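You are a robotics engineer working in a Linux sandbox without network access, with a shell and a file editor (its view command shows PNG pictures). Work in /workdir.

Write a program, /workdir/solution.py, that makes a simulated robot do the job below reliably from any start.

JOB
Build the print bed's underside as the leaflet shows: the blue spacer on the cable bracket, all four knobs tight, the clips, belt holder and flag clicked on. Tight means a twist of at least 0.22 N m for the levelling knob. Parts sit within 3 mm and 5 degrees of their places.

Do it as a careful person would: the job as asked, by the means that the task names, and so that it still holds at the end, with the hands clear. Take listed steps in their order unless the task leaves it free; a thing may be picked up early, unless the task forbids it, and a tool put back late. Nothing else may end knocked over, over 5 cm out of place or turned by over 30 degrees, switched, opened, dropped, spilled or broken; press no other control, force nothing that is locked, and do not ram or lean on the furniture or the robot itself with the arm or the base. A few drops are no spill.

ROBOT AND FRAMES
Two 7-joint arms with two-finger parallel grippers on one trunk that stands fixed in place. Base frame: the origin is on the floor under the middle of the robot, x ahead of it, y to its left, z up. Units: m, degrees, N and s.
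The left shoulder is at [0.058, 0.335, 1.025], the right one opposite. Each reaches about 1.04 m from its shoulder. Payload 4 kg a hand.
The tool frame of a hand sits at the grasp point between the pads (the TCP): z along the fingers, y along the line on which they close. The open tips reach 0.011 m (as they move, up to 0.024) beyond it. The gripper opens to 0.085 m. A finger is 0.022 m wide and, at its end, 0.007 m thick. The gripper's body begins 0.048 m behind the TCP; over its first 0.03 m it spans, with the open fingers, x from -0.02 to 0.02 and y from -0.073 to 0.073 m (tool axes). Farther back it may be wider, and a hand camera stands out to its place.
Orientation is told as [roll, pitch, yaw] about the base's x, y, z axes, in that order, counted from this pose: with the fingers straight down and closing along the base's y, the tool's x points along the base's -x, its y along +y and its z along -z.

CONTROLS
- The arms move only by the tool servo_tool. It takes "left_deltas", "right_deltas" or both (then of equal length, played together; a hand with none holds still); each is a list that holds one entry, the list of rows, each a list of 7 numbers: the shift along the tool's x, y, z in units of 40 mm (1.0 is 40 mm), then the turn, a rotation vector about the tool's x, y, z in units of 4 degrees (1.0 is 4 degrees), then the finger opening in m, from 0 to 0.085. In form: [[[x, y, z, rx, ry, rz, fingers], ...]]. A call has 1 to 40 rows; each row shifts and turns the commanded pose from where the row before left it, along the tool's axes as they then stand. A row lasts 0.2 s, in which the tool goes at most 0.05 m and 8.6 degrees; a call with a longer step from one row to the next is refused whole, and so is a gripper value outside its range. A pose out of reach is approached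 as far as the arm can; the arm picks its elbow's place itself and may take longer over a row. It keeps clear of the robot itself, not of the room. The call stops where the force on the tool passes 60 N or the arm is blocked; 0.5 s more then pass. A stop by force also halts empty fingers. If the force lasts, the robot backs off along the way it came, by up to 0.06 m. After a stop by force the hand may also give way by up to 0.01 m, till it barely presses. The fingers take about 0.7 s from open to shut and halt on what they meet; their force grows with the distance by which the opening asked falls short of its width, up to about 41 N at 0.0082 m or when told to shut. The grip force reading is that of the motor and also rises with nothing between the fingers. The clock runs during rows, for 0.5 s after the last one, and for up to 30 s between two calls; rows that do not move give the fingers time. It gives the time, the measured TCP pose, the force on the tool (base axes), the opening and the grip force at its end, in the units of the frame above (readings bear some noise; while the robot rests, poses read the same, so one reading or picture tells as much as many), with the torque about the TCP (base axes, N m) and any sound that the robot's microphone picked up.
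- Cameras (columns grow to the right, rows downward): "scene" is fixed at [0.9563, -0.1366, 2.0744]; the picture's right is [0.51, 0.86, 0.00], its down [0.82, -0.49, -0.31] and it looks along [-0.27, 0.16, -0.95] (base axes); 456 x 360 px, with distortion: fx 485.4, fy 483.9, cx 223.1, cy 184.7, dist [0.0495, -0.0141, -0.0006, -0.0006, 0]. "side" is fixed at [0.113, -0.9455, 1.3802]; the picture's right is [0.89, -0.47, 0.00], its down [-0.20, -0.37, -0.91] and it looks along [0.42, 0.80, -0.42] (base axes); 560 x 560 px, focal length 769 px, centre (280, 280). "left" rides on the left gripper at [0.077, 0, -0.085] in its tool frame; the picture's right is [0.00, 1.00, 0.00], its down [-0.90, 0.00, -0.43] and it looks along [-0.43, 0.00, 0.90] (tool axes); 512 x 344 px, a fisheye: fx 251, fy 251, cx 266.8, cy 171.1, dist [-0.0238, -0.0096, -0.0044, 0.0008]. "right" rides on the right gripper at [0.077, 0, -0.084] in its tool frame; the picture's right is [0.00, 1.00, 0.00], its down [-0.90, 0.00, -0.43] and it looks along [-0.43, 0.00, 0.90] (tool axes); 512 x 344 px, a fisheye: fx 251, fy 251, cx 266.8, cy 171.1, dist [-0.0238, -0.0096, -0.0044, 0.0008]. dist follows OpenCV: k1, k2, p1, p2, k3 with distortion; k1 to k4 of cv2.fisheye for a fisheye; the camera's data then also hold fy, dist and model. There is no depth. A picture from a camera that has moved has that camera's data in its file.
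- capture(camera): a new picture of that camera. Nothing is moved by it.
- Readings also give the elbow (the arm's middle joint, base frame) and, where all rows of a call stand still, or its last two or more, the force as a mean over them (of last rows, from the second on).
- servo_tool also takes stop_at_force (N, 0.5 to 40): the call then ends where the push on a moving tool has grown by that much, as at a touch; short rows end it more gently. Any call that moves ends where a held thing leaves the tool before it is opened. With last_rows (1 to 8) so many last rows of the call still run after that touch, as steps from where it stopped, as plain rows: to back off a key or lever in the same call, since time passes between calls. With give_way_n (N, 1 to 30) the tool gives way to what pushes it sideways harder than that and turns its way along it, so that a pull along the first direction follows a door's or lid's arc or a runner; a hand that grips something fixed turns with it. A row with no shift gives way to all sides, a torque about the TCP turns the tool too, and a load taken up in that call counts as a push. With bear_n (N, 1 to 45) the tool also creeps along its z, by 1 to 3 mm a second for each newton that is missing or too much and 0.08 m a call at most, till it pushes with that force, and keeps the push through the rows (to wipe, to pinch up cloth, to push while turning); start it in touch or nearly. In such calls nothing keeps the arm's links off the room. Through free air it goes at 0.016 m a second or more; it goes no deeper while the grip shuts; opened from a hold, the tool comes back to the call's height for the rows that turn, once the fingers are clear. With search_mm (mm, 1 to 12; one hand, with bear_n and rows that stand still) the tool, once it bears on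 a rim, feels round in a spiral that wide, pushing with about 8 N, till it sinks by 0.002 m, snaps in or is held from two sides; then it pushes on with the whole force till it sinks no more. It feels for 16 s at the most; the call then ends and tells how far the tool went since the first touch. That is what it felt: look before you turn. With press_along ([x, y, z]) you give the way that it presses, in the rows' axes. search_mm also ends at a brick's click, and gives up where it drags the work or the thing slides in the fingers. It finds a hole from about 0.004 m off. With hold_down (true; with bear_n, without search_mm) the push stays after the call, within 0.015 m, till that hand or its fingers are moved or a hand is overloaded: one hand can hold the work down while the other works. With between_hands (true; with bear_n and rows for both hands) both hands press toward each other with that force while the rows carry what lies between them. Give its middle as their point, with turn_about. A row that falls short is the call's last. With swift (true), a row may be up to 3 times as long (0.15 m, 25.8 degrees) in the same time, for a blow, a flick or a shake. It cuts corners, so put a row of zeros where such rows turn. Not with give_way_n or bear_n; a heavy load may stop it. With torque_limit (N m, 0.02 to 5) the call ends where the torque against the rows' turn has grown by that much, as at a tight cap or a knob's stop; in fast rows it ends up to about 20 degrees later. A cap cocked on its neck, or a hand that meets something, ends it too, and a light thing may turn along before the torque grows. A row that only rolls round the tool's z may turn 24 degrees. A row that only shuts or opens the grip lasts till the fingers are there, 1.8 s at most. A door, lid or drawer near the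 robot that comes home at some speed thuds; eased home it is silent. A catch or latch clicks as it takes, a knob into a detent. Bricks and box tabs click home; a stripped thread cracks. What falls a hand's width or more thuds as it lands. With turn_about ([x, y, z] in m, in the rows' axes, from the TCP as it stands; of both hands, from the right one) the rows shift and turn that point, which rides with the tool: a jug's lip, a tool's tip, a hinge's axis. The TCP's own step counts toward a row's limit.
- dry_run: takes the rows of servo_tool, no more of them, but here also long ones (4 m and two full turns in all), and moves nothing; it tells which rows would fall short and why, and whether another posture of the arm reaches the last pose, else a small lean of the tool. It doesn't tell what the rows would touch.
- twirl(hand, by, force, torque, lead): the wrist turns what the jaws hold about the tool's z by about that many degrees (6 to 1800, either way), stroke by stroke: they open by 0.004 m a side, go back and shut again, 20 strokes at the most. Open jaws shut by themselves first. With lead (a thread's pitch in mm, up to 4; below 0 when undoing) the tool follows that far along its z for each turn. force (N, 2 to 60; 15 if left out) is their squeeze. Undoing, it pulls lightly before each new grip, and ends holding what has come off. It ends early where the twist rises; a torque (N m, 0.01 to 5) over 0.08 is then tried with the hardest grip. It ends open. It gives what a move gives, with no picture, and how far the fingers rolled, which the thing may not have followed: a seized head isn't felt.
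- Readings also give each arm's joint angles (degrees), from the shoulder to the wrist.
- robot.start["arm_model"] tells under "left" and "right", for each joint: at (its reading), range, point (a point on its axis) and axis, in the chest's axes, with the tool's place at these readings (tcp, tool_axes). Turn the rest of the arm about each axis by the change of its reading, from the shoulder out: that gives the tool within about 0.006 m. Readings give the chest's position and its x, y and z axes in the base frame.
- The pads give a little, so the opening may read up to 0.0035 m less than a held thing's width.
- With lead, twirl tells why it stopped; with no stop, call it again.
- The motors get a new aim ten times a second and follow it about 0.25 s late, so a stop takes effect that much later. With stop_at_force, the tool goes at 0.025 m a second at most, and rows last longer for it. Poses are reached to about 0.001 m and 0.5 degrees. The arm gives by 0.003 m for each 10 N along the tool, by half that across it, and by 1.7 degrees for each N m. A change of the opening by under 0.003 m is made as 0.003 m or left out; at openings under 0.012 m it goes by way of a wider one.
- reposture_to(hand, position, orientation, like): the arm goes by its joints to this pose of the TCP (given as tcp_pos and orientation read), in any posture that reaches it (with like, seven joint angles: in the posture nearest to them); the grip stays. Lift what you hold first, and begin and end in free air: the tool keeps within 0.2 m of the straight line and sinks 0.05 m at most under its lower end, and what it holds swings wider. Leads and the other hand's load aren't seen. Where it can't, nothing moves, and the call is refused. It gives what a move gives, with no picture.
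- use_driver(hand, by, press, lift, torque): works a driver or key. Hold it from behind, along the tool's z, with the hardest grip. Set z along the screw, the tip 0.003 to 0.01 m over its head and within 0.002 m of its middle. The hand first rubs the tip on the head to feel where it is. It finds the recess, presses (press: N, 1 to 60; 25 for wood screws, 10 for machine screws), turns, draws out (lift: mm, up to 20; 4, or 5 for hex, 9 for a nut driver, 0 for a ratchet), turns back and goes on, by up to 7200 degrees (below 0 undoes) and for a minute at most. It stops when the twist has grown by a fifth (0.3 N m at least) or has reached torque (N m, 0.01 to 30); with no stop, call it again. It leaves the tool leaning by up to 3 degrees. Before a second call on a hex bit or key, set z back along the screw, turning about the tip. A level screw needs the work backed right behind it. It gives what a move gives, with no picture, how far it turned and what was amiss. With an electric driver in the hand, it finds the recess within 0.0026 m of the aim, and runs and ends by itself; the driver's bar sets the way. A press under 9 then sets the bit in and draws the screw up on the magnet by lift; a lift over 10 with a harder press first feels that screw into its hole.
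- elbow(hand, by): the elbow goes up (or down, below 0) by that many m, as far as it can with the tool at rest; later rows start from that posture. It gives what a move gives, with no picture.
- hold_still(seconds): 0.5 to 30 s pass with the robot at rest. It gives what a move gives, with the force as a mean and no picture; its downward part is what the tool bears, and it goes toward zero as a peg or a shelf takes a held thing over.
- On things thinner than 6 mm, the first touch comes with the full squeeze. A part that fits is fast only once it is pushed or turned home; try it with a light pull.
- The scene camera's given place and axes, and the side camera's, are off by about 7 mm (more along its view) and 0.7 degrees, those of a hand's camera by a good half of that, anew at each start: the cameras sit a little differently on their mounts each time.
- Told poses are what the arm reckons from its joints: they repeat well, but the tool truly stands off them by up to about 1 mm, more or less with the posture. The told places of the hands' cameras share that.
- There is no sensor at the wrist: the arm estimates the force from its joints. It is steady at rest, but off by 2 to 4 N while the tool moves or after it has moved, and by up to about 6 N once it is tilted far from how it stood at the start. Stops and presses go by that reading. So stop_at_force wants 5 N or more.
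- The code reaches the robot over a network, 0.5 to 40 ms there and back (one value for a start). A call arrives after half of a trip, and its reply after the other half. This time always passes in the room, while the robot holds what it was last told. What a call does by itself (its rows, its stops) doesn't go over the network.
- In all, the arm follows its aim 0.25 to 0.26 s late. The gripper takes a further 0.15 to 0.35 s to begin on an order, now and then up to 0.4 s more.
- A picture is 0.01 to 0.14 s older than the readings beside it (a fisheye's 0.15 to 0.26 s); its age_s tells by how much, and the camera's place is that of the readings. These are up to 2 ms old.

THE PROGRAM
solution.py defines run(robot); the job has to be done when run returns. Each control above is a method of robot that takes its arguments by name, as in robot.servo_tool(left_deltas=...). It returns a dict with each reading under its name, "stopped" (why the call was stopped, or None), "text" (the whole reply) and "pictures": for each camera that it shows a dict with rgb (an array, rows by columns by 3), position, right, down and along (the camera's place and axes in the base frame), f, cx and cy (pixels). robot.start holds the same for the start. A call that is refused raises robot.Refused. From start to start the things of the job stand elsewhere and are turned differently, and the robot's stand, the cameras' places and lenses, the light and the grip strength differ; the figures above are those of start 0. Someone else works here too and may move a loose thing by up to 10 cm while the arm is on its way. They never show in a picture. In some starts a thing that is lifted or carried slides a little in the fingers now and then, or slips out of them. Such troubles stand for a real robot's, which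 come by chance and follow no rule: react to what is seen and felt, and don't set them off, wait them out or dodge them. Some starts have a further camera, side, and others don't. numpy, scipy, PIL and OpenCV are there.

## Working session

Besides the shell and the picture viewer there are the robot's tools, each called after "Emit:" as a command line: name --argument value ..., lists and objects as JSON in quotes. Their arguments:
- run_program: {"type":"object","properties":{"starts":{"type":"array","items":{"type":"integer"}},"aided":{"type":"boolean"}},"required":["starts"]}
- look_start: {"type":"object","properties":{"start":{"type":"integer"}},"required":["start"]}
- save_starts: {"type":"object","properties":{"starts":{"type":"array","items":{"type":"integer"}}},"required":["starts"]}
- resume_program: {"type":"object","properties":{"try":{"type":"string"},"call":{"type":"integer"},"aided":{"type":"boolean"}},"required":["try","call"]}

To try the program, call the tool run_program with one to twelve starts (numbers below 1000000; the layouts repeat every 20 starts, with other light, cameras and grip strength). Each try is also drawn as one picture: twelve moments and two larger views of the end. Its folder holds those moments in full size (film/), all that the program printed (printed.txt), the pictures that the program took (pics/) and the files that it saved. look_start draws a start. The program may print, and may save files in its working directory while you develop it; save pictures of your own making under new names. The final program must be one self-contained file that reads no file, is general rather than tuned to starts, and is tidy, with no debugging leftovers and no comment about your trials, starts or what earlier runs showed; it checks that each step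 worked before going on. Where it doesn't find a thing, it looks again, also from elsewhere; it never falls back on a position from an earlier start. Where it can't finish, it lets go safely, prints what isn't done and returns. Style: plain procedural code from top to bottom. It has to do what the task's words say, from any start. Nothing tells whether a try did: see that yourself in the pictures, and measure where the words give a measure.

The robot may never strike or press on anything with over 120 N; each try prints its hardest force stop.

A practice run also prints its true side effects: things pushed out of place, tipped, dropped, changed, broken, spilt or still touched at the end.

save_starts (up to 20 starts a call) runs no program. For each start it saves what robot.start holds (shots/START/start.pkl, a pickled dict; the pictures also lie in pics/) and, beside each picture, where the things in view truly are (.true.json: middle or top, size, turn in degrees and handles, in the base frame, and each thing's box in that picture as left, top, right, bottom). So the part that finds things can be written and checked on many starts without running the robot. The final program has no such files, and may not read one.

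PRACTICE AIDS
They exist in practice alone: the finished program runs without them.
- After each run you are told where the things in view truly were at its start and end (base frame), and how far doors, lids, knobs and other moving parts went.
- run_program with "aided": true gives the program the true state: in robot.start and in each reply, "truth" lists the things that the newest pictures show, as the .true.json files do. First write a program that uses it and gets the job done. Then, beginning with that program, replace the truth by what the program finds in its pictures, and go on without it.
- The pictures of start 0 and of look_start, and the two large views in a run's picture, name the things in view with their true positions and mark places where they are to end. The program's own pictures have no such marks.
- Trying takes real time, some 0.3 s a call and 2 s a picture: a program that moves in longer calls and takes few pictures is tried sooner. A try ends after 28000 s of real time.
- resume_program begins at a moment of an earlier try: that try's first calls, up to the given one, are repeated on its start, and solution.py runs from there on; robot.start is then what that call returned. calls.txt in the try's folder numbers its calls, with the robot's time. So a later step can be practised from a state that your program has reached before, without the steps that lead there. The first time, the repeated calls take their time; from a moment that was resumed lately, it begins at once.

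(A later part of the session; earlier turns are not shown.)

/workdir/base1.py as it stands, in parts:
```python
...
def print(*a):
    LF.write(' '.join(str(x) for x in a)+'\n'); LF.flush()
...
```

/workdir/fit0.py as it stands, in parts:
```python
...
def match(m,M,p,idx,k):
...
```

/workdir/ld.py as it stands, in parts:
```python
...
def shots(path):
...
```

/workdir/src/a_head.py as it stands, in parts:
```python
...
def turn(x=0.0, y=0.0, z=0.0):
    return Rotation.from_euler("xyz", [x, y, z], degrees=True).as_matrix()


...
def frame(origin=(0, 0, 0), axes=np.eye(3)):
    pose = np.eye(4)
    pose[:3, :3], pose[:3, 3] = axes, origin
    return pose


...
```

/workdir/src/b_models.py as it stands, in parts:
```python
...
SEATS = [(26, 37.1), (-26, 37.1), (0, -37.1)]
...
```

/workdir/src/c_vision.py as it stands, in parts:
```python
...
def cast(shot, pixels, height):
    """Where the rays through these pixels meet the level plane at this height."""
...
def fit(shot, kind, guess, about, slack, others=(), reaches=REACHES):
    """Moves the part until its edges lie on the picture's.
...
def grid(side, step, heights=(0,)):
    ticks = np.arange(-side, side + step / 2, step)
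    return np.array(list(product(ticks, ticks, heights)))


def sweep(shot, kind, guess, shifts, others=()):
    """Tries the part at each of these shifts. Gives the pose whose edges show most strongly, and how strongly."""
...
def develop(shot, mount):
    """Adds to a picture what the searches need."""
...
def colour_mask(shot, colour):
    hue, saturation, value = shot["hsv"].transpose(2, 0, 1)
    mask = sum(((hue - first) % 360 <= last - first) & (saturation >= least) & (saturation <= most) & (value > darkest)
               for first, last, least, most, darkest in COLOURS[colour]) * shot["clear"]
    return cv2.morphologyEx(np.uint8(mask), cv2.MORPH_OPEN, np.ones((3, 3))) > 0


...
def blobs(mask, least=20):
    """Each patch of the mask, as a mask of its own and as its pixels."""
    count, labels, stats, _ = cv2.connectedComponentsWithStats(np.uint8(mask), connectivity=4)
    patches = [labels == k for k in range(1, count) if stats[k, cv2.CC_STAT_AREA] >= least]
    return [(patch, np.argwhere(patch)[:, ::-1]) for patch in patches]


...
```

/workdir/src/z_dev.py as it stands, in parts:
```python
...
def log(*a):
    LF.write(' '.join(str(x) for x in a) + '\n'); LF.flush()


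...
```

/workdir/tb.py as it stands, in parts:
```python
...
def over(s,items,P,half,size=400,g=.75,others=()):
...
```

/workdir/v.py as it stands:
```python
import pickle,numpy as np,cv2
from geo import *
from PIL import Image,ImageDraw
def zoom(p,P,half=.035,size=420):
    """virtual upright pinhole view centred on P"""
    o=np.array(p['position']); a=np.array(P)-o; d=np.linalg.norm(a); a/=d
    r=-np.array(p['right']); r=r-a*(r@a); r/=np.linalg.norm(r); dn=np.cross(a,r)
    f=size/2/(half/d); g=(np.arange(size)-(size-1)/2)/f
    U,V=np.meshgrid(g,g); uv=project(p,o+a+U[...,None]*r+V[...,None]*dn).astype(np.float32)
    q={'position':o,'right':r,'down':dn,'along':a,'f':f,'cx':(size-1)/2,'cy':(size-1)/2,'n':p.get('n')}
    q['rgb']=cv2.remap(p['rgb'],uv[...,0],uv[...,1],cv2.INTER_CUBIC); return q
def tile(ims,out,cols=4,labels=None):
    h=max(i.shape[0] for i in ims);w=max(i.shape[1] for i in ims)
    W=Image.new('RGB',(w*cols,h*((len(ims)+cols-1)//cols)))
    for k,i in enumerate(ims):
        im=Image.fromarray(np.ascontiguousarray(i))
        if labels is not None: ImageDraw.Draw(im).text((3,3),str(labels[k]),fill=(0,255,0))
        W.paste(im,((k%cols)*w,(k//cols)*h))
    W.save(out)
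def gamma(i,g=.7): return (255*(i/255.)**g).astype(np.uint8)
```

```bash
cd /workdir && ls runs | tail -30 && cat ev.sh sh.sh && grep -n "meet the other" runs/02*/log.txt | cut -c1-260 | head -30
```

```text
015_start4
015_start5
015_start6
015_start7
016_start6
017_start6
018_start6
019_start6
020_start10
020_start11
020_start12
020_start13
020_start15
020_start16
020_start17
020_start18
020_start20
020_start22
020_start23
020_start9
021_start1
021_start12
021_start15
021_start2
021_start3
021_start4
021_start5
021_start6
021_start7
021_start8
#!/bin/bash
# ev.sh RUN fromstep tostep : the events of a run
awk -v a=$2 -v b=$3 '/^STEP/{n=$2} n>=a&&n<=b' runs/$1/log.txt | grep -vE "^  \[|   shot|     lift" | sed -E 's/ rpy / /g; s/, /,/g; s/np.float64//g; s/'"'"'//g; s/ +/ /g; s/-0\.0([],])/0\1/g; s/([0-9])\.0([],])/\1\2/g' | cut -c1-${4:-120}
#!/bin/bash
# sh.sh RUN from to : compact log lines of calls from..to
awk -v a=$2 -v b=$3 '/^  \[[0-9]+\]/{n=substr($1,2)+0} n>=a&&n<=b' runs/$1/log.txt | sed -E "s/, /,/g; s/STOP stopped in row ([0-9]+) \((left|right) hand\): /S\1 /; s/'//g; s/torque_limit/tl/; s/stop_at_force/sf/; s/ +/ /g; s/the torque grew by.*/TQ/; s/np.float64//g" | cut -c1-${4:-135}
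runs/021_start4/log.txt:1735:  [905] t1845.6 l  15  [634.0, -192.1, 841.4] [-1.4, 19.2, 175.1] F [-2.2, 0.4, -1.1] Tz 0.07 g 51.5 0.1 q7 -33  {'left hand out of reach, approached as far as the arm can': 'row 12 (row 12: the arm would meet the other arm; short 
runs/021_start4/log.txt:1736:  [906] t1846.3 l  4  [633.9, -192.2, 842.0] [-1.4, 19.2, 175.0] F [-2.5, 0.5, -1.1] Tz 0.05 g 51.5 0.1 q7 -33  {'left hand out of reach, approached as far as the arm can': 'row 1 (row 1: the arm would meet the other arm; short by 
runs/021_start4/log.txt:1737:  [907] t1847.0 l  4  [634.0, -192.2, 842.0] [-1.4, 19.2, 175.0] F [-2.5, 0.4, -1.0] Tz 0.05 g 51.5 0.0 q7 -33  {'left hand out of reach, approached as far as the arm can': 'row 1 (row 1: the arm would meet the other arm; short by 
runs/021_start4/log.txt:1759:  [912] t1861.0 l  14  [633.5, -189.4, 841.5] [-1.2, 19.0, 175.9] F [-0.5, 0.9, -2.0] Tz 0.03 g 51.5 0.0 q7 -34  {'left hand out of reach, approached as far as the arm can': 'row 11 (row 11: the arm would meet the other arm; short 
runs/021_start4/log.txt:1760:  [913] t1862.5 l  4  [633.5, -189.4, 841.6] [-1.2, 19.1, 175.9] F [-0.5, 1.0, -1.9] Tz 0.0 g 51.5 0.0 q7 -34  {'left hand out of reach, approached as far as the arm can': 'row 1 (row 1: the arm would meet the other arm; short by 0
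runs/021_start4/log.txt:1761:  [914] t1863.2 l  4  [633.1, -190.2, 841.8] [-1.2, 19.1, 175.9] F [-0.5, 0.5, -2.3] Tz -0.02 g 51.5 0.1 q7 -34  {'left hand out of reach, approached as far as the arm can': 'row 1 (row 1: the arm would meet the other arm; short by
runs/021_start4/log.txt:1783:  [919] t1876.3 l  14  [634.9, -189.5, 842.1] [-1.2, 19.3, 176.2] F [-1.6, -0.7, -0.8] Tz 0.11 g 51.5 0.0 q7 -35  {'left hand out of reach, approached as far as the arm can': 'row 11 (row 11: the arm would meet the other arm; short
runs/021_start4/log.txt:1784:  [920] t1877.1 l  4  [634.7, -190.0, 842.0] [-1.1, 19.3, 176.1] F [-1.5, -0.4, -1.1] Tz 0.13 g 51.5 0.1 q7 -35  {'left hand out of reach, approached as far as the arm can': 'row 1 (row 1: the arm would meet the other arm; short by
runs/021_start4/log.txt:1785:  [921] t1877.8 l  4  [634.7, -190.0, 842.1] [-1.1, 19.3, 176.1] F [-1.7, -0.4, -1.1] Tz 0.15 g 51.5 0.0 q7 -35  {'left hand out of reach, approached as far as the arm can': 'row 1 (row 1: the arm would meet the other arm; short by
runs/021_start4/log.txt:1807:  [926] t1891.0 l  14  [635.4, -189.2, 841.2] [-1.7, 18.8, 175.8] F [-0.6, 0.5, -1.2] Tz 0.17 g 51.5 0.0 q7 -37  {'left hand out of reach, approached as far as the arm can': 'row 11 (row 11: the arm would meet the other arm; short 
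runs/021_start4/log.txt:1808:  [927] t1891.7 l  4  [635.3, -189.3, 841.7] [-1.6, 18.8, 175.7] F [-0.8, 0.6, -0.8] Tz 0.17 g 51.5 0.1 q7 -37  {'left hand out of reach, approached as far as the arm can': 'row 1 (row 1: the arm would meet the other arm; short by 
runs/021_start4/log.txt:1809:  [928] t1892.4 l  4  [635.5, -189.2, 841.9] [-1.6, 18.8, 175.7] F [-0.8, 0.7, -0.9] Tz 0.16 g 51.5 0.0 q7 -37  {'left hand out of reach, approached as far as the arm can': 'row 1 (row 1: the arm would meet the other arm; short by 
runs/021_start4/log.txt:1831:  [933] t1906.3 l  14  [634.8, -187.8, 842.0] [-1.4, 19.1, 175.5] F [-2.7, -1.0, -0.6] Tz 0.11 g 51.5 0.0 q7 -37  {'left hand out of reach, approached as far as the arm can': 'row 11 (row 11: the arm would meet the other arm; short
runs/021_start4/log.txt:1832:  [934] t1907.8 l  4  [634.0, -189.6, 842.2] [-1.4, 19.1, 175.5] F [-2.8, -1.1, -0.4] Tz 0.11 g 51.5 0.1 q7 -37  {'left hand out of reach, approached as far as the arm can': 'row 1 (row 1: the arm would meet the other arm; short by
runs/021_start4/log.txt:1833:  [935] t1908.5 l  4  [634.0, -189.5, 842.0] [-1.4, 19.1, 175.5] F [-2.8, -1.1, -0.3] Tz 0.09 g 51.5 0.0 q7 -37  {'left hand out of reach, approached as far as the arm can': 'row 1 (row 1: the arm would meet the other arm; short by
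runs/021_start4/log.txt:1855:  [940] t1921.7 l  14  [634.4, -188.8, 842.5] [-1.5, 19.0, 175.6] F [-1.3, -0.4, -1.5] Tz 0.09 g 51.5 0.0 q7 -38  {'left hand out of reach, approached as far as the arm can': 'row 11 (row 11: the arm would meet the other arm; short
runs/021_start4/log.txt:1856:  [941] t1922.4 l  4  [634.2, -188.9, 842.4] [-1.4, 19.0, 175.5] F [-1.2, -0.3, -1.2] Tz 0.09 g 51.5 0.1 q7 -38  {'left hand out of reach, approached as far as the arm can': 'row 1 (row 1: the arm would meet the other arm; short by
runs/021_start4/log.txt:1857:  [942] t1923.1 l  4  [634.3, -188.9, 842.5] [-1.4, 19.0, 175.5] F [-1.3, -0.3, -1.2] Tz 0.09 g 51.5 0.0 q7 -38  {'left hand out of reach, approached as far as the arm can': 'row 1 (row 1: the arm would meet the other arm; short by
runs/021_start4/log.txt:1879:  [947] t1936.4 l  14  [633.6, -189.7, 841.7] [-1.4, 19.1, 175.7] F [-1.2, 1.1, -0.8] Tz 0.04 g 51.5 0.0 q7 -40  {'left hand out of reach, approached as far as the arm can': 'row 11 (row 11: the arm would meet the other arm; short 
runs/021_start4/log.txt:1880:  [948] t1937.1 l  4  [633.8, -189.5, 842.0] [-1.5, 19.2, 175.7] F [-0.8, 0.5, -0.9] Tz 0.03 g 51.5 0.1 q7 -40  {'left hand out of reach, approached as far as the arm can': 'row 1 (row 1: the arm would meet the other arm; short by 
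runs/021_start4/log.txt:1881:  [949] t1937.8 l  4  [633.8, -189.5, 842.1] [-1.5, 19.2, 175.7] F [-0.8, 0.5, -1.1] Tz 0.04 g 51.5 0.0 q7 -40  {'left hand out of reach, approached as far as the arm can': 'row 1 (row 1: the arm would meet the other arm; short by 
runs/021_start4/log.txt:1903:  [954] t1951.0 l  14  [633.9, -190.2, 841.0] [-1.4, 19.0, 176.0] F [-0.6, 0.2, -1.6] Tz -0.02 g 51.5 0.1 q7 -42  {'left hand out of reach, approached as far as the arm can': 'row 11 (row 11: the arm would meet the other arm; short
runs/021_start4/log.txt:1904:  [955] t1951.7 l  4  [633.9, -190.0, 841.2] [-1.3, 19.0, 175.9] F [-0.2, 0.7, -1.5] Tz -0.02 g 51.5 0.0 q7 -41  {'left hand out of reach, approached as far as the arm can': 'row 1 (row 1: the arm would meet the other arm; short by
runs/021_start4/log.txt:1905:  [956] t1952.4 l  4  [634.0, -190.1, 841.3] [-1.3, 19.0, 175.9] F [-0.2, 0.8, -1.5] Tz -0.02 g 51.5 0.1 q7 -41  {'left hand out of reach, approached as far as the arm can': 'row 1 (row 1: the arm would meet the other arm; short by
runs/021_start5/log.txt:630:  [319] t615.5 l  16  [632.4, -188.5, 840.3] [-1.6, 18.8, 174.7] F [-1.3, 0.5, -0.1] Tz -0.23 g 51.6 0.0 q7 -45  {'left hand out of reach, approached as far as the arm can': 'row 13 (row 13: the arm would meet the other arm; short b
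runs/021_start5/log.txt:631:  [320] t616.3 l  4  [632.5, -188.5, 840.9] [-1.6, 18.8, 174.6] F [-1.3, 0.9, -0.2] Tz -0.28 g 51.6 0.1 q7 -45  {'left hand out of reach, approached as far as the arm can': 'row 1 (row 1: the arm would meet the other arm; short by 0
runs/021_start5/log.txt:632:  [321] t617.0 l  4  [632.5, -188.5, 840.9] [-1.6, 18.8, 174.6] F [-1.3, 0.9, -0.2] Tz -0.27 g 51.6 0.1 q7 -45  {'left hand out of reach, approached as far as the arm can': 'row 1 (row 1: the arm would meet the other arm; short by 0
runs/021_start5/log.txt:654:  [326] t630.1 l  14  [633.1, -187.3, 842.2] [-1.6, 19.1, 176.1] F [0.3, 0.3, 2.1] Tz -0.14 g 51.6 0.1 q7 -48  {'left hand out of reach, approached as far as the arm can': 'row 11 (row 11: the arm would meet the other arm; short by 
runs/021_start5/log.txt:655:  [327] t630.8 l  4  [633.0, -187.3, 842.5] [-1.5, 19.1, 175.9] F [0.3, 0.9, 1.8] Tz -0.15 g 51.6 0.1 q7 -47  {'left hand out of reach, approached as far as the arm can': 'row 1 (row 1: the arm would meet the other arm; short by 0.0
runs/021_start5/log.txt:656:  [328] t631.5 l  4  [633.0, -187.3, 842.6] [-1.5, 19.1, 175.9] F [0.3, 0.9, 1.8] Tz -0.15 g 51.6 0.1 q7 -47  {'left hand out of reach, approached as far as the arm can': 'row 1 (row 1: the arm would meet the other arm; short by 0.0
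```

```bash
cd /workdir && cat > t30.py <<'EOF'
import glob,re
for f in sorted(glob.glob('runs/0[12]*/log.txt')):
    L=open(f).read().splitlines()
    step=None;drop=-99;takes=0
    for i,l in enumerate(L):
        if l.startswith('STEP'): step=' '.join(l.split()[1:4])
        if 'DROP' in l: drop=i
        if 'SETBACK' in l and ('slipped' in l or "sit in the" in l) and i-drop>12:
            calls=[x for x in L[max(0,i-14):i] if x.startswith('  [')][-3:]
            def s(x):
                m=re.match(r'\s+\[(\d+)\] t([\d.]+) (\w)\s+(\d+) (\{.*?\})? ?(\[.*?\]).* g ([-\d.]+)',x)
                row=re.search(r'row (\d+)',x)
                return f"t{m[2]} n{m[4]} {[round(v) for v in eval(m[6])]} g{m[7]} {'r'+row[1] if row else ''}" if m else x[:50]
            print(f.split('/')[1],step,l.strip()[8:22],'|',' | '.join(s(x) for x in calls[-2:]))
EOF
python t30.py; grep -c "^  plan" runs/02*/log.txt | awk -F: '{s+=$2} END{print s, "takes"}'
```

```text
014_start0 0 cable bracket it slipped out | t54.0 n2 [822, 199, 782] g21.2  | t55.9 n21 [812, 182, 821] g0.0 r8
015_start4 7 bearing call it slipped out | t231.3 n2 [768, -278, 779] g28.8  | t234.2 n27 [728, -127, 834] g0.0 r12
015_start7 6 bearing call it slipped out | t195.4 n2 [771, -225, 779] g28.8  | t197.3 n22 [763, -174, 823] g0.0 r7
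020_start10 0 cable bracket it slipped out | t63.5 n2 [822, 200, 780] g20.9  | t65.8 n21 [810, 180, 821] g0.0 r9
020_start10 16 belt holder it slipped out | t1343.5 n2 [637, -69, 776] g30.0  | t1346.2 n24 [655, -19, 836] g0.0 r11
020_start15 11 bearing call it slipped out | t1043.1 n2 [771, -222, 780] g28.9  | t1044.5 n25 [771, -223, 835] g0.0 r5
020_start18 1 blue spacer it doesn't sit | t83.5 n2 [776, 224, 777] g12.7  | t86.4 n12 [764, 148, 814] g12.7 
020_start20 11 bearing call it slipped out | t1129.6 n2 [763, -284, 778] g28.8  | t1132.0 n27 [741, -199, 834] g0.0 r9
020_start23 9 knob call it slipped out | t880.7 n2 [768, -146, 775] g35.3  | t884.1 n26 [669, -53, 826] g17.9 r15
020_start23 12 bearing call it slipped out | t1208.0 n2 [766, -276, 779] g29.1  | t1210.8 n24 [726, -113, 835] g0.0 r12
021_start15 11 clip call it slipped out | t748.1 n2 [698, -210, 786] g32.8  | t750.8 n25 [685, -92, 846] g0.0 r11
021_start7 9 bearing call it slipped out | t701.1 n2 [769, -276, 780] g28.8  | t702.5 n24 [768, -274, 833] g0.0 r6
451 takes
```

View /workdir/start0/pics/000_scene.png

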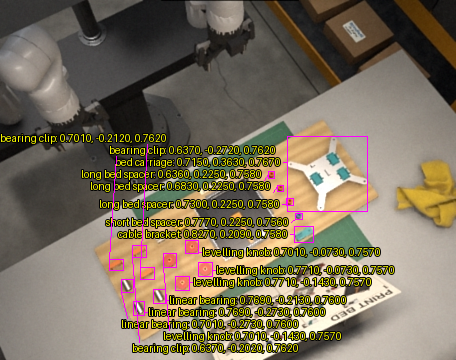

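```bash
cd /workdir && cat > t31.py <<'EOF'
import glob,re,numpy as np
from scipy.spatial.transform import Rotation as R
FD=np.diag([-1,1,-1.])
for f in sorted(glob.glob('runs/02*/log.txt')):
    best={'l':(9,),'r':(9,)}
    for l in open(f):
        if l.startswith('STEP'): step=' '.join(l.split()[1:3])
        m=re.match(r'\s+\[(\d+)\] t([\d.]+) (\w)\s+(\d+) (\{.*?\})? ?(\[.*?\]) (\[.*?\])',l)
        if m:
            p=np.array(eval(m[6]))/1000; A=R.from_euler('xyz',eval(m[7]),degrees=True).as_matrix()@FD
            w=p-0.3095*A[:,2]; s=1 if m[3]=='l' else -1
            best[m[3]]=min(best[m[3]],(round(s*w[1],3),round(s*p[1],3),m[1]))
    print(f.split('/')[1],best)
EOF
python t31.py | sed 's/np.float64//g'; cat ld.py tb.py fb.py t29.py t23.py
```

```text
020_start10 {'l': ((-0.082), (-0.008), '241'), 'r': ((-0.188), (-0.154), '367')}
020_start11 {'l': ((-0.077), (-0.139), '127'), 'r': ((-0.187), (-0.153), '342')}
020_start12 {'l': ((-0.118), (-0.14), '301'), 'r': ((-0.114), (-0.112), '488')}
020_start13 {'l': ((-0.075), (-0.074), '541'), 'r': ((-0.183), (-0.153), '328')}
020_start15 {'l': ((-0.117), (-0.144), '308'), 'r': ((-0.067), (-0.07), '9')}
020_start16 {'l': ((-0.078), (-0.006), '215'), 'r': ((-0.187), (-0.153), '334')}
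020_start17 {'l': ((-0.104), (-0.142), '322'), 'r': ((-0.115), (-0.112), '502')}
020_start18 {'l': ((-0.08), (-0.007), '320'), 'r': ((-0.188), (-0.153), '372')}
020_start20 {'l': ((-0.146), (-0.144), '199'), 'r': ((-0.188), (-0.159), '325')}
020_start22 {'l': ((-0.073), (-0.073), '548'), 'r': ((-0.184), (-0.153), '374')}
020_start23 {'l': ((-0.082), (-0.009), '240'), 'r': ((-0.171), (-0.15), '327')}
020_start9 {'l': ((-0.08), (-0.007), '214'), 'r': ((-0.186), (-0.153), '317')}
021_start1 {'l': ((-0.079), (-0.139), '169'), 'r': ((-0.115), (-0.113), '373')}
021_start12 {'l': ((-0.029), (-0.059), '341'), 'r': ((-0.071), (-0.075), '9')}
021_start15 {'l': ((-0.072), (-0.071), '445'), 'r': ((-0.117), (-0.115), '404')}
021_start2 {'l': ((-0.078), (0.005), '329'), 'r': ((-0.124), (-0.121), '528')}
021_start3 {'l': ((-0.038), (-0.012), '194'), 'r': ((-0.072), (-0.075), '9')}
021_start4 {'l': ((-0.191), (-0.192), '905'), 'r': ((-0.114), (-0.112), '965')}
021_start5 {'l': ((-0.19), (-0.188), '354'), 'r': ((-0.114), (-0.113), '384')}
021_start6 {'l': ((-0.074), (-0.074), '484'), 'r': ((-0.113), (-0.112), '346')}
021_start7 {'l': ((-0.074), (-0.074), '445'), 'r': ((-0.115), (-0.113), '418')}
021_start8 {'l': ((-0.082), (-0.082), '364'), 'r': ((-0.114), (-0.111), '298')}
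import pickle,cv2,numpy as np
def shots(path):
    out=[]
    with open(path,'rb') as f:
        while True:
            try: d=pickle.load(f)
            except EOFError: return out
            if isinstance(d,dict) and 'png' in d: d['rgb']=cv2.imdecode(np.frombuffer(d.pop('png'),np.uint8),1)
            out.append(d)
import time,pickle
exec(open('src/a_head.py').read()+open('src/b_models.py').read()+open('src/c_vision.py').read())
from ld import shots
np.set_printoptions(suppress=True,linewidth=200)
Z0=.7487
def F(x,y,yaw=0,z=0): return frame([x/1000,y/1000,Z0+z/1000],turn(z=yaw))
B0=F(690,75.4)
KIT=[('cable bracket',F(827,225.5,-90)),('blue spacer',F(777,225.5)),('carriage',F(715,363.8,0,12)),('belt holder',F(636.7,-72.6,90)),('flag',F(636.7,-136.6))]
KIT+=[('red spacer',F(x,225.5)) for x in (635.7,682.8,729.9)]+[('knob',F(x,y)) for x in (700.7,770.7) for y in (-72.6,-142.6)]
KIT+=[('clip',F(*p)) for p in [(636.7,-201.7),(636.6,-271.8),(700.7,-211.8)]]+[('bearing',F(*p,0,1.8)) for p in [(700.7,-272.5),(768.8,-272.5),(768.8,-212.4)]]
def amt(M): return np.round(np.r_[M[:3,3]*1000,spin_of(M[:3,:3])],2)
from v import zoom,gamma,tile
import geo
def over(s,items,P,half,size=400,g=.75,others=()):
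    p=dict(s); C=s['camera']; p.update(position=C[:3,3],right=C[:3,0],down=C[:3,1],along=C[:3,2])
    q=zoom(p,P,half,size); im=gamma(q['rgb'],g).copy()
    for k,M in items:
        idx=edges_in_view(s,k,M,others)
        for u in geo.project(q,apply(M,MODELS[k]['points'][idx])):
            if abs(u).max()<5000: cv2.circle(im,(int(u[0]*16),int(u[1]*16)),12,(0,255,0),-1,cv2.LINE_AA,4)
    return im
exec(open('tb.py').read())
exec(''.join(l.replace('#FINAL ','') for f in ('d_motion','e_find','f_grip','g_fit') for l in open(f'src/{f}.py') if not l.rstrip().endswith('#DEV')))
exec(open('fb.py').read())
def log(*a): pass
S=shots('runs/020_start15/shots.pkl')
for s in [s for s in S if s['n'] in (23,25,439,466,480,514,520)]:
    j=dict(s['job']); j['misses']=[]; develop(s,j['mount'][s['hand']]); t=time.time()
    mid=cast(s,[s['cx'],s['cy']],.749)
    F_=note_loose(j,s,mid,.2)
    print(s['n'],round(time.time()-t,1),[(k[:4],(p[:3,3]*1000).round().astype(int).tolist(),round(yaw_of(p)),round(tilt_of(p)),round(float(m),2)) for k,p,m in F_ if m>.45])
exec(open('fb.py').read())
def get(run,n):
    s=[s for s in shots(f'runs/{run}/shots.pkl') if s['n']==n][0]; develop(s,s['job']['mount'][s['hand']]); return s
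ims=[]
for run,n in (('10',462),('11',131),('15',94),('18',107),('18',115),('20',311)):
    s=get('020_start'+run,n); k,h=s['job']['held']; G=s['tool']@h; P=middle_of(k,G)
    ims.append(np.vstack([over(s,[],P,.024,210,.6),over(s,[(k,G)],P,.024,210,.6)]))
cv2.imwrite('tmp/a.png',np.hstack(ims)[...,::-1])
```

```bash
cd /workdir
./ev.sh 021_start3 5 5 150 | head -40; echo; ./ev.sh 021_start12 5 5 150 | head -30; grep -h "carriage" runs/021_start3/printed.txt | head -3; ls runs/021_start3 runs/021_start3/film
```

```text
STEP 5 carriage call 212 t 383.0
 follow bed 0.73 [690,73.4,748.9] [0,0,-0.2]
 seen [(carriage,[713.8,362.7,761.8],0,0,0.5)]
 follow bed 0.88 [690.3,74.5,749.4] [0,0,-0.1]
 seen [(flag,[637.3,-137.6,749],1,0,0.92),(flag,[702.2,-270.3,749],78,0,0.53),(flag,[767.4,-210.5,749],101,0,0.6),(knob,[701.2,-73.2,748.9],0,0,0.82),
 follow bed 0.71 [690.1,73.8,748.7] [0,0,-0.3]
 seen [(carriage,[714.1,363.9,760.7],0,1,0.56)]
 seen [(carriage,[715.3,362.4,762],0,0,0.56)]
 plan left pitch 0 cost 0.9 take [715.3,362.4,791.5] [180,0,0.1]
 DROP at row 13 of 20
 SETBACK it slipped out of the fingers
 follow bed 0.49 [689.5,74.5,749.1] [0,0,0]
 follow bed 0.81 [689.5,74.5,749.1] [0,0,0]
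 check carriage 0.0 False
 follow bed 0.52 [690.2,74,749.2] [0,0,-0.2]
 follow bed 0.68 [690.1,73.9,749.2] [0,0,-0.1]
 check carriage 0.0 False
 follow bed 0.44 [689.9,74.6,749] [0,0,-0.1]
 seen [(carriage,[688.9,95.5,763.7],0,0,0.45),(knob,[700.4,-73.6,748.9],1,0,0.74),(knob,[771,-73.6,749],1,0,0.49),(belt holder,[636.4,-73.7,749],91,0,
 follow bed 0.47 [690,74.6,749] [0,0,-0.1]
 seen [(carriage,[688.8,95.6,763.9],0,0,0.45),(knob,[700.4,-73.7,748.9],1,0,0.74),(knob,[770.9,-73.5,749],1,0,0.48),(belt holder,[636.4,-73.7,749],90,
 follow bed 0.6 [691.1,74.7,749] [0,0,0]
 seen [(flag,[637.8,-137.4,749],0,0,0.88),(knob,[702.1,-73.2,748.9],-2,0,0.78),(knob,[702.2,-143.4,749],-1,0,0.59),(knob,[772.6,-73.1,749],0,0,0.56),(
 follow bed 0.58 [690.5,74.2,749.2] [0,0,0]
 seen [(carriage,[691.5,98.9,758.7],1,1,0.48),(flag,[637.3,-137.6,749],0,0,0.96),(flag,[766.7,-210.3,749],110,0,0.57),(flag,[766.8,-271.8,749],102,0,0
 follow bed 0.46 [691,73.5,748.8] [0,0,-0.3]
 seen []
 follow bed 0.46 [690.1,73.6,748.6] [0,0,-0.4]
 seen [(carriage,[690.5,94.8,762.4],-1,1,0.48)]
 follow bed 0.61 [690.7,74.6,749.7] [0,0,-0.1]
 seen [(flag,[637.7,-137.6,749],1,0,0.95),(flag,[697.8,-270.4,749],109,0,0.53),(flag,[767,-210.1,749],107,0,0.58),(knob,[701.7,-73.1,748.9],-1,0,0.82)
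 follow bed 0.44 [690.2,73.2,749] [0,0,0]
 seen [(bearing,[662.1,148,753.9],-1,0,0.43),(bearing,[660.5,164.2,749.9],10,0,0.5)]
 follow bed 0.91 [690.1,74.8,749] [0,0,0]
 seen [(flag,[636.8,-137.6,749],-1,0,0.94),(flag,[697.5,-270.1,749],94,0,0.53),(flag,[767.7,-271.7,749],103,0,0.58),(knob,[700.7,-143.2,748.9],-2,0,0.
 follow bed 0.82 [690.1,72.2,749] [0,0,0]
 seen []
 follow bed 0.0 [690.1,72.2,749] [0,0,0]
 seen [(flag,[713.2,-279.5,756.4],159,90,0.58),(flag,[766,-274.9,749],74,0,0.61),(bearing,[701.1,-271.9,749.9],-1,0,0.9),(bearing,[701,-272.2,749.9],0
 follow bed 0.0 [690.1,72.2,749] [0,0,0]

STEP 5 carriage call 110 t 181.2
 seen [(carriage,[714.6,363.1,760.7],0,0,0.66)]
 plan left pitch 0 cost 0.9 take [714.6,363.1,790.1] [180,0,0]
 DROP at row 4 of 20
 SETBACK it slipped out of the fingers
 follow bed 0.85 [689.7,75.5,749.1] [0,0,-0.1]
 follow bed 0.88 [689.6,75.5,749] [0,0,-0.1]
 check carriage 0.0 False
 follow bed 0.84 [689.4,75.4,749.2] [0,0,0]
 follow bed 0.85 [689.4,75.3,749.2] [0,0,0]
 check carriage 0.0 False
 follow bed 0.86 [690,75.7,748.6] [0,0,-0.1]
 seen [(flag,[576.2,115.6,748.8],-1,0,0.51)]
 follow bed 0.82 [690.1,76.1,748.4] [0,0,-0.2]
 seen [(carriage,[711.5,320.3,757.5],0,2,0.48)]
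 follow bed 0.9 [689.6,75.6,748.4] [0,0,-0.2]
 seen [(carriage,[711.7,320,757.7],-1,1,0.48),(bearing,[684.1,383.4,749.7],-1,0,0.45)]
 follow bed 0.87 [689.9,75.5,748.6] [0,0,-0.2]
 seen []
 follow bed 0.84 [689.7,75.6,748.7] [0,0,-0.1]
 seen [(knob,[700.9,-72.4,748.8],0,0,0.74),(knob,[771,-72.5,748.8],2,0,0.56),(belt holder,[636.9,-72.3,748.8],90,0,0.93)]
 follow bed 1.0 [689.6,75.9,748.8] [0,0,-0.1]
 seen [(carriage,[712.5,319.7,755.4],-1,2,0.5)]
 follow bed 0.71 [689.7,76,748.8] [0,0,-0.1]
 seen [(flag,[636.5,-137,748.8],0,0,0.82),(flag,[766.2,-210.7,748.8],109,0,0.56),(flag,[766.6,-284.7,756.2],92,90,0.54),(knob,[700.6,-72.8,748.7],1,0,
 follow bed 0.85 [690.5,76.2,748.5] [0,0,0]
 seen [(flag,[637,-137.1,748.8],-1,0,0.81),(knob,[700.8,-73.1,748.7],1,0,0.7),(knob,[701.4,-143.6,748.8],3,0,0.47),(knob,[771.2,-73.2,748.7],0,0,0.66)
 follow bed 0.0 [690.5,76.2,748.8] [0,0,0]
 seen []
 follow bed 0.74 [689.7,76.4,748.6] [0,0,-0.2]
carriage: it slipped out of the fingers; trying again
GAVE UP no carriage can be found and taken
Stopped: no carriage can be found and taken
runs/021_start3:
calls.txt
film
film.png
log.txt
pics
printed.txt
shots.pkl
solution.py
states.pkl

runs/021_start3/film:
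00_0s.png
01_32s.png
02_73s.png
03_101s.png
04_133s.png
05_171s.png
06_236s.png
07_299s.png
08_376s.png
09_469s.png
10_656s.png
11_766s.png
```

```bash
cd /workdir && for r in 3 12; do awk '/^STEP 5/{f=1} f' runs/021_start$r/log.txt | grep -E "shot|seen \[\('carr|SETBACK|  plan" | cut -c1-90 | tr '\n' ' ' | sed 's/   shot/\n/g' | head -60 | tr -s ' ' | awk '{printf "%s; ", $0}' | cut -c1-1800; echo; done
```

```text
;  214 left seen [('carriage', [713.8, 362.7, 761.8], 0, 0, 0.5)] ;  217 right ;  220 left seen [('carriage', [714.1, 363.9, 760.7], 0, 1, 0.56)] ;  222 left seen [('carriage', [715.3, 362.4, 762.0], 0, 0, 0.56)] plan left pitch 0 cost 0.9 take [715.3, 362.4, 791.5] rpy [180.0, 0.0, 0.1] SETBACK it slipped out of the fingers ;  230 left ;  232 left ;  234 left seen [('carriage', [688.9, 95.5, 763.7], 0, 0, 0.45), ('knob', [700.4, -73.6, 748.9], 1 ;  236 left seen [('carriage', [688.8, 95.6, 763.9], 0, 0, 0.45), ('knob', [700.4, -73.7, 748.9], 1 ;  239 right ;  241 right seen [('carriage', [691.5, 98.9, 758.7], 1, 1, 0.48), ('flag', [637.3, -137.6, 749.0], ;  244 left ;  246 left seen [('carriage', [690.5, 94.8, 762.4], -1, 1, 0.48)] ;  249 right ;  252 left ;  255 right ;  258 left ;  261 right ;  264 left ;  266 left seen [('carriage', [690.7, 95.6, 759.4], 0, 1, 0.44)] ;  268 left seen [('carriage', [691.2, 94.9, 761.1], 0, 1, 0.49), ('knob', [771.1, -74.1, 749.0], - ;  270 left seen [('carriage', [691.0, 95.5, 760.3], 0, 1, 0.47), ('knob', [770.6, -73.8, 749.0], - ;  272 left ;  274 left ;  277 right seen [('carriage', [688.7, 96.8, 753.4], 0, 0, 0.49), ('knob', [771.2, -73.3, 749.0], 1 ;  279 right ;  282 left ;  285 right ;  288 left ;  291 right ;  294 left ;  297 right ;  300 left seen [('carriage', [690.4, 95.7, 758.9], 0, 1, 0.45)] ;  302 left seen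 [('carriage', [690.4, 95.4, 762.9], 0, 1, 0.48), ('knob', [700.2, -73.3, 748.9], - ;  304 left seen [('carriage', [690.2, 95.8, 761.4], 1, 0, 0.46), ('knob', [700.2, -73.4, 748.9], - ;  306 left ;  308 left seen [('carriage', [689.6, 95.2, 765.5], -1, 1, 0.42), ('bearing', [667.6, 152.5, 753.9 ;  311 right ;  313 right ;  316 left ;  319 right ;  322 left ;  325 right ;  328 left ;  331 right ;  334 left seen [('carr

;  112 left seen [('carriage', [714.6, 363.1, 760.7], 0, 0, 0.66)] plan left pitch 0 cost 0.9 take [714.6, 363.1, 790.1] rpy [180.0, 0.0, 0.0] SETBACK it slipped out of the fingers ;  120 left ;  122 left ;  124 left ;  126 left seen [('carriage', [711.5, 320.3, 757.5], 0, 2, 0.48)] ;  128 left seen [('carriage', [711.7, 320.0, 757.7], -1, 1, 0.48), ('bearing', [684.1, 383.4, 749. ;  130 left ;  132 left ;  134 left seen [('carriage', [712.5, 319.7, 755.4], -1, 2, 0.5)] ;  137 right ;  139 right ;  142 left ;  145 right ;  147 right ;  149 right ;  152 left seen [('carriage', [710.0, 320.2, 756.3], 1, 1, 0.48)] plan left pitch 0 cost 0.9 take [710.0, 320.2, 785.8] rpy [180.0, 0.0, 1.2] SETBACK the fingers met something on the way down ;  156 left ;  158 left ;  160 left ;  162 left seen [('carriage', [711.2, 320.2, 763.0], -1, 1, 0.43)] ;  164 left seen [('carriage', [711.2, 320.3, 754.8], 0, 1, 0.47)] ;  166 left seen [('carriage', [712.7, 319.3, 754.5], -1, 2, 0.5)] ;  168 left ;  170 left ;  172 left ;  175 right ;  177 right ;  179 right ;  181 right ;  183 right ;  186 left seen [('carriage', [709.9, 320.2, 756.3], 1, 1, 0.52)] ;  188 left seen [('carriage', [711.0, 320.0, 757.5], 0, 1, 0.5), ('bearing', [739.3, 383.7, 749.7] ;  190 left seen [('carriage', [711.7, 319.5, 762.1], 1, 2, 0.45), ('bearing', [738.5, 383.8, 749.7 ;  192 left seen [('carriage',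 [711.2, 317.9, 759.8], 2, 0, 0.44)] ;  194 left seen [('carriage', [710.3, 319.6, 756.6], 1, 1, 0.53)] ;  196 left ;  198 left ;  200 left ;  202 left ;  205 right ;  207 right ;  209 right ;  211 right ;  214 left seen [('carriage', [710.3, 320.1, 756.3], 1, 1, 0.51)] plan left pitch 0 cost 0.9 take [710.3, 320.1, 785.8] rpy [180.0, 0.0, 0.9] SETBACK the fingers met something on the way down ;  219 left ;  221 lef
```

```bash
cd /workdir && cat > t32.py <<'EOF'
exec(open('fb.py').read())
def get(run,n):
    s=[s for s in shots(f'runs/{run}/shots.pkl') if s['n']==n][0]; develop(s,s['job']['mount'][s['hand']]); return s
ims=[]
for run,n,P in (('3',234,(.69,.096,.765)),('3',241,(.69,.096,.765)),('3',246,(.69,.096,.765)),('12',126,(.711,.32,.76)),('12',152,(.711,.32,.76)),('12',164,(.711,.32,.76))):
    s=get('021_start'+run,n)
    ims.append(over(s,[],np.array(P),.125,400,.7))
cv2.imwrite('tmp/a.png',np.vstack([np.hstack(ims[:3]),np.hstack(ims[3:])])[...,::-1])
EOF
python t32.py
```

```text
(no output)
```

View /workdir/tmp/a.png

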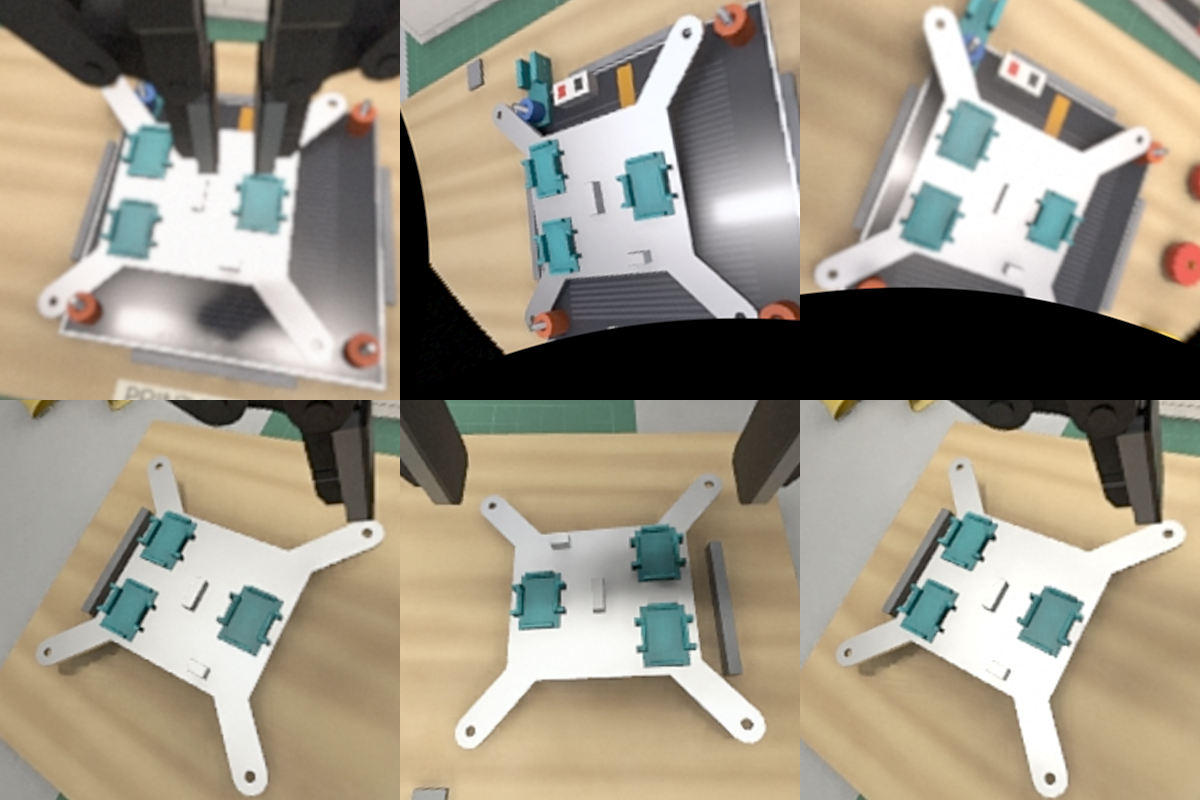

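```bash
cd /workdir && cat > t33.py <<'EOF'
exec(open('fb.py').read())
def pstr(P): return f"{np.round(P[:3,3]*1000,1).tolist()} {np.round(Rotation.from_matrix(P[:3,:3]).as_euler('xyz',degrees=True),1).tolist()}"
def spot_carriage2(shot, floor):
    seats = [cast(shot, pixels.mean(0), floor + 0.018) for _, pixels in blobs(colour_mask(shot, "teal"), 40)]
    model, best = np.array(SEATS) / 1000, (None, 0.0)
    leans=[(0,0)]+[(a*np.cos(b),a*np.sin(b)) for a,n in ((7,6),(16,10)) for b in np.arange(n)*2*np.pi/n]
    res=[]
    for triple in permutations(seats[:10], 3):
        found = np.array(triple)[:, :2]
        a, b = (model - model.mean(0)) @ [1, 1j], (found - found.mean(0)) @ [1, 1j]
        way = np.vdot(a, b) / abs(np.vdot(a, b))
        if abs(a * way - b).max() < 0.013:
            axes = turn(z=np.angle(way, deg=True))
            guess = frame([*found.mean(0) - axes[:2, :2] @ model.mean(0), floor + 0.011], axes)
            for lean in leans:
                g=sweep(shot,'carriage',guess@frame(axes=turn(*lean)),grid(0.018, 0.003, np.arange(-0.018, 0.021, 0.006)))[0]
                t=4 if any(lean) else .3
                p,s=fit(shot,'carriage',g,g,[8,8,8,t,t,4])
                res.append((s,p,lean))
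    return res
for run,ns in (('3',(214,220,222,234,241,246,266,268,277,300)),('12',(112,126,128,134,152,162,164,186,194,214))):
    S={s['n']:s for s in shots(f'runs/021_start{run}/shots.pkl')}
    for n in ns:
        s=S[n]; develop(s,s['job']['mount'][s['hand']]); t=time.time()
        r=spot_carriage2(s,.7487)
        if r:
            l=max([x for x in r if not any(x[2])],key=itemgetter(0)); r.sort(key=lambda x:-x[0])
            print(run,n,round(time.time()-t,1),len(r),'level',round(l[0],2),pstr(l[1]),'| best',round(r[0][0],2),pstr(r[0][1]),[round(x[0],2) for x in r[1:6]])
EOF
python t33.py
```

```text
3 214 2.6 17 level 0.44 [714.4, 363.4, 757.9] [-0.1, -0.1, 0.6] | best 0.51 [713.9, 363.0, 761.3] [1.3, 0.3, 0.3] [0.51, 0.47, 0.46, 0.45, 0.45]
3 220 2.9 17 level 0.56 [714.1, 363.9, 760.7] [0.6, -0.0, 0.1] | best 0.57 [714.1, 364.3, 760.2] [1.1, -0.2, 0.1] [0.57, 0.56, 0.56, 0.56, 0.47]
3 222 3.2 17 level 0.56 [715.3, 362.4, 762.0] [-0.3, -0.3, 0.1] | best 0.56 [715.3, 362.4, 762.0] [-0.3, -0.3, 0.1] [0.56, 0.56, 0.56, 0.56, 0.55]
3 234 2.7 17 level 0.45 [688.6, 95.5, 764.3] [-0.0, -0.0, 0.1] | best 0.49 [690.3, 95.4, 765.5] [0.4, -6.0, -0.2] [0.48, 0.48, 0.47, 0.47, 0.47]
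3 241 3.1 17 level 0.47 [691.3, 96.7, 762.0] [0.5, -1.4, 1.2] | best 0.68 [691.7, 96.5, 761.9] [0.5, -7.1, -0.3] [0.68, 0.57, 0.57, 0.48, 0.47]
3 246 2.9 17 level 0.48 [690.5, 94.6, 761.8] [-0.6, -0.6, -1.4] | best 0.59 [691.2, 94.5, 761.9] [-1.9, -6.7, -0.6] [0.59, 0.58, 0.58, 0.58, 0.57]
3 266 3.1 17 level 0.44 [690.7, 95.7, 760.1] [0.3, -0.8, 0.4] | best 0.55 [692.0, 95.3, 764.6] [-0.3, -7.4, -0.4] [0.55, 0.49, 0.48, 0.48, 0.47]
3 268 3.0 17 level 0.48 [691.2, 94.9, 761.4] [0.7, -0.6, -0.0] | best 0.55 [691.5, 94.6, 764.9] [1.5, -6.5, -0.7] [0.55, 0.55, 0.54, 0.53, 0.52]
3 277 2.5 17 level 0.52 [689.6, 96.7, 756.5] [0.7, -0.7, -0.5] | best 0.66 [691.3, 95.4, 762.5] [-0.5, -7.1, -0.7] [0.64, 0.62, 0.59, 0.58, 0.58]
3 300 3.2 17 level 0.45 [690.5, 95.8, 760.0] [0.3, -0.8, 0.5] | best 0.56 [691.8, 95.3, 764.9] [0.0, -7.4, -0.5] [0.56, 0.55, 0.51, 0.5, 0.5]
12 112 3.1 17 level 0.66 [714.6, 363.1, 760.7] [-0.1, -0.4, 0.0] | best 0.66 [714.6, 363.1, 760.7] [-0.2, -0.7, 0.0] [0.66, 0.66, 0.66, 0.65, 0.61]
12 126 3.0 17 level 0.5 [711.3, 319.9, 759.0] [1.9, -0.1, -0.5] | best 0.68 [711.6, 322.1, 758.6] [8.8, 0.2, 0.2] [0.68, 0.67, 0.67, 0.6, 0.57]
12 128 2.8 17 level 0.5 [712.4, 320.1, 753.0] [0.5, 0.2, -0.8] | best 0.68 [711.2, 320.6, 760.0] [7.8, 0.6, 0.0] [0.68, 0.68, 0.65, 0.5, 0.49]
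12 134 3.0 17 level 0.47 [712.9, 319.3, 754.0] [1.1, -0.6, -1.2] | best 0.65 [711.1, 320.6, 759.8] [7.7, -0.3, -0.2] [0.62, 0.59, 0.53, 0.53, 0.48]
12 152 3.1 17 level 0.48 [710.6, 320.2, 758.4] [0.8, -0.1, 1.3] | best 0.66 [711.0, 320.1, 760.1] [8.0, -0.2, -0.1] [0.66, 0.61, 0.6, 0.55, 0.52]
12 162 2.6 17 level 0.47 [712.6, 320.7, 750.5] [0.4, 0.2, -0.4] | best 0.68 [711.2, 320.8, 760.3] [7.8, 0.4, -0.0] [0.68, 0.66, 0.57, 0.57, 0.47]
12 164 2.9 17 level 0.44 [711.3, 320.6, 752.7] [0.7, 0.0, 0.1] | best 0.69 [711.1, 321.0, 759.4] [8.6, -0.1, -0.0] [0.69, 0.68, 0.66, 0.6, 0.58]
12 186 3.2 17 level 0.52 [710.1, 320.2, 757.2] [0.8, -0.0, 0.9] | best 0.68 [710.7, 320.4, 759.8] [7.6, -0.4, -0.1] [0.67, 0.66, 0.63, 0.63, 0.6]
12 194 2.9 17 level 0.54 [710.4, 319.6, 757.9] [1.1, 0.5, 0.5] | best 0.67 [710.8, 320.6, 759.6] [7.6, 0.2, 0.1] [0.67, 0.66, 0.61, 0.61, 0.6]
12 214 3.1 17 level 0.5 [710.4, 320.1, 757.2] [0.5, 0.0, 0.9] | best 0.64 [711.1, 320.4, 760.0] [7.8, -0.2, -0.0] [0.64, 0.64, 0.64, 0.64, 0.64]
```

```bash
cd /workdir && for r in 2 4; do echo "== $r"; ./ev.sh 021_start$r 7 9 130 | grep -vE "follow|seen|held|check" | head -60; done; cat runs/021_start2/printed.txt | uniq -c
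```

```text
== 2
STEP 7 bearing call 239 t 498.5
 plan right pitch 28 cost 43.9 take [701.7,-275.7,781.4] [180,-28,89.3]
 DROP at row 13 of 25
 SETBACK it slipped out of the fingers
 plan right pitch 28 cost 43.8 take [770.3,-216.1,781.4] [180,-28,89.6]
 down 7 off [0.1,0.8,1.1] entry 6.5
 down 11 off [0.1,0.6,1] entry 6.5
 home off [0.1,0.7,1.1] 
STEP 8 bearing call 268 t 551.2
 plan right pitch 16 cost 31.1 take [769.6,-271.6,781.1] [180,-16,89.2]
 DROP at row 7 of 27
 SETBACK it slipped out of the fingers
 plan shift right cost 93.6 [741.2,12.6,754] [0,0,136.5] take [731.3,2.2,777.4] [-180,-60,46.5]
 SETBACK the fingers met something on the way down
 plan right pitch 16 cost 76.7 take [743.6,-188.9,781.1] [180,-16,91.2]
 down 7 off [0.4,0.2,1.7] entry 6.5
 down 11 off [0.2,0.1,1.7] entry 6.5
 home off [0.4,0.2,1.6] 
STEP 9 bearing call 314 t 649.8
 plan shift right cost 93.7 [742,12.4,754] [0,0,135.7] take [732,2.2,777.3] [180,-60,45.7]
 SETBACK the fingers met something on the way down
GAVE UP no bearing can be found and taken
== 4
STEP 7 bearing call 257 t 514.5
 plan right pitch 28 cost 43.9 take [702,-284.5,781.1] [-180,-28,90.3]
 down 7 off [0.5,0.3,-0.9] entry 6.5
 home off [0.5,0.4,-0.5] 
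STEP 8 bearing call 271 t 540.1
 plan right pitch 12 cost 26.9 take [770.4,-218.6,780.5] [-180,-12,89.6]
 DROP at row 13 of 25
 SETBACK it slipped out of the fingers
 plan left pitch 0 cost 36.1 take [697.6,8.1,782.7] [-180,0,-90.7]
 SETBACK the fingers met something on the way down
 plan left pitch 0 cost 36.2 take [698.1,8.2,782.7] [-180,0,-91.8]
 SETBACK the fingers met something on the way down
 plan left pitch 0 cost 36.2 take [697.7,7.6,782.7] [180,0,-90]
 SETBACK the fingers met something on the way down
 plan left pitch 0 cost 36.2 take [697.9,8,782.7] [-180,0,-90.8]
 SETBACK the fingers met something on the way down
 plan right pitch 12 cost 117.3 take [770.4,-278.4,780.5] [180,-12,90.1]
 down 7 off [0.4,0.1,-0.8] entry 6.5
 home off [0.4,0,-0.7] 
STEP 9 bearing call 350 t 687.4
 plan left pitch 0 cost 77.7 take [698.1,7.7,782.7] [-180,0,-91.3]
 SETBACK the fingers met something on the way down
 plan left pitch 0 cost 71.4 take [698.3,8,782.7] [-180,0,-91]
 SETBACK the fingers met something on the way down
 plan right pitch 8 cost 16.6 take [698.5,2.3,784] [180,-8,87.1]
 DROP at row 1 of 13
 SETBACK it slipped out of the fingers
 plan left pitch 0 cost 40.4 take [698.1,8.3,782.7] [-180,0,-91.1]
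 SETBACK the fingers met something on the way down
 plan left pitch 0 cost 67.8 take [697.8,7.9,782.7] [-180,0,-91.3]
 SETBACK the fingers met something on the way down
 plan left pitch 4 cost 116.5 take [718.3,113.2,805.4] [-180,-4,-91.3]
 down 7 off [0.6,-0.1,-1] entry 6.5
 home off [0.6,-0.2,-0.5] 
      1 blue spacer: it slipped out of the fingers; trying again
      1 red spacer: it slipped out of the fingers; trying again
      1 knob: it slipped out of the fingers; trying again
      1 knob: the hand didn't get where it was to go
      2 bearing: it slipped out of the fingers; trying again
      2 bearing: the fingers met something on the way down; trying again
      1 GAVE UP no bearing can be found and taken
      1 flag: it slipped out of the fingers; trying again
      1 GAVE UP no flag can be found and taken
      1 All parts are fitted.
```

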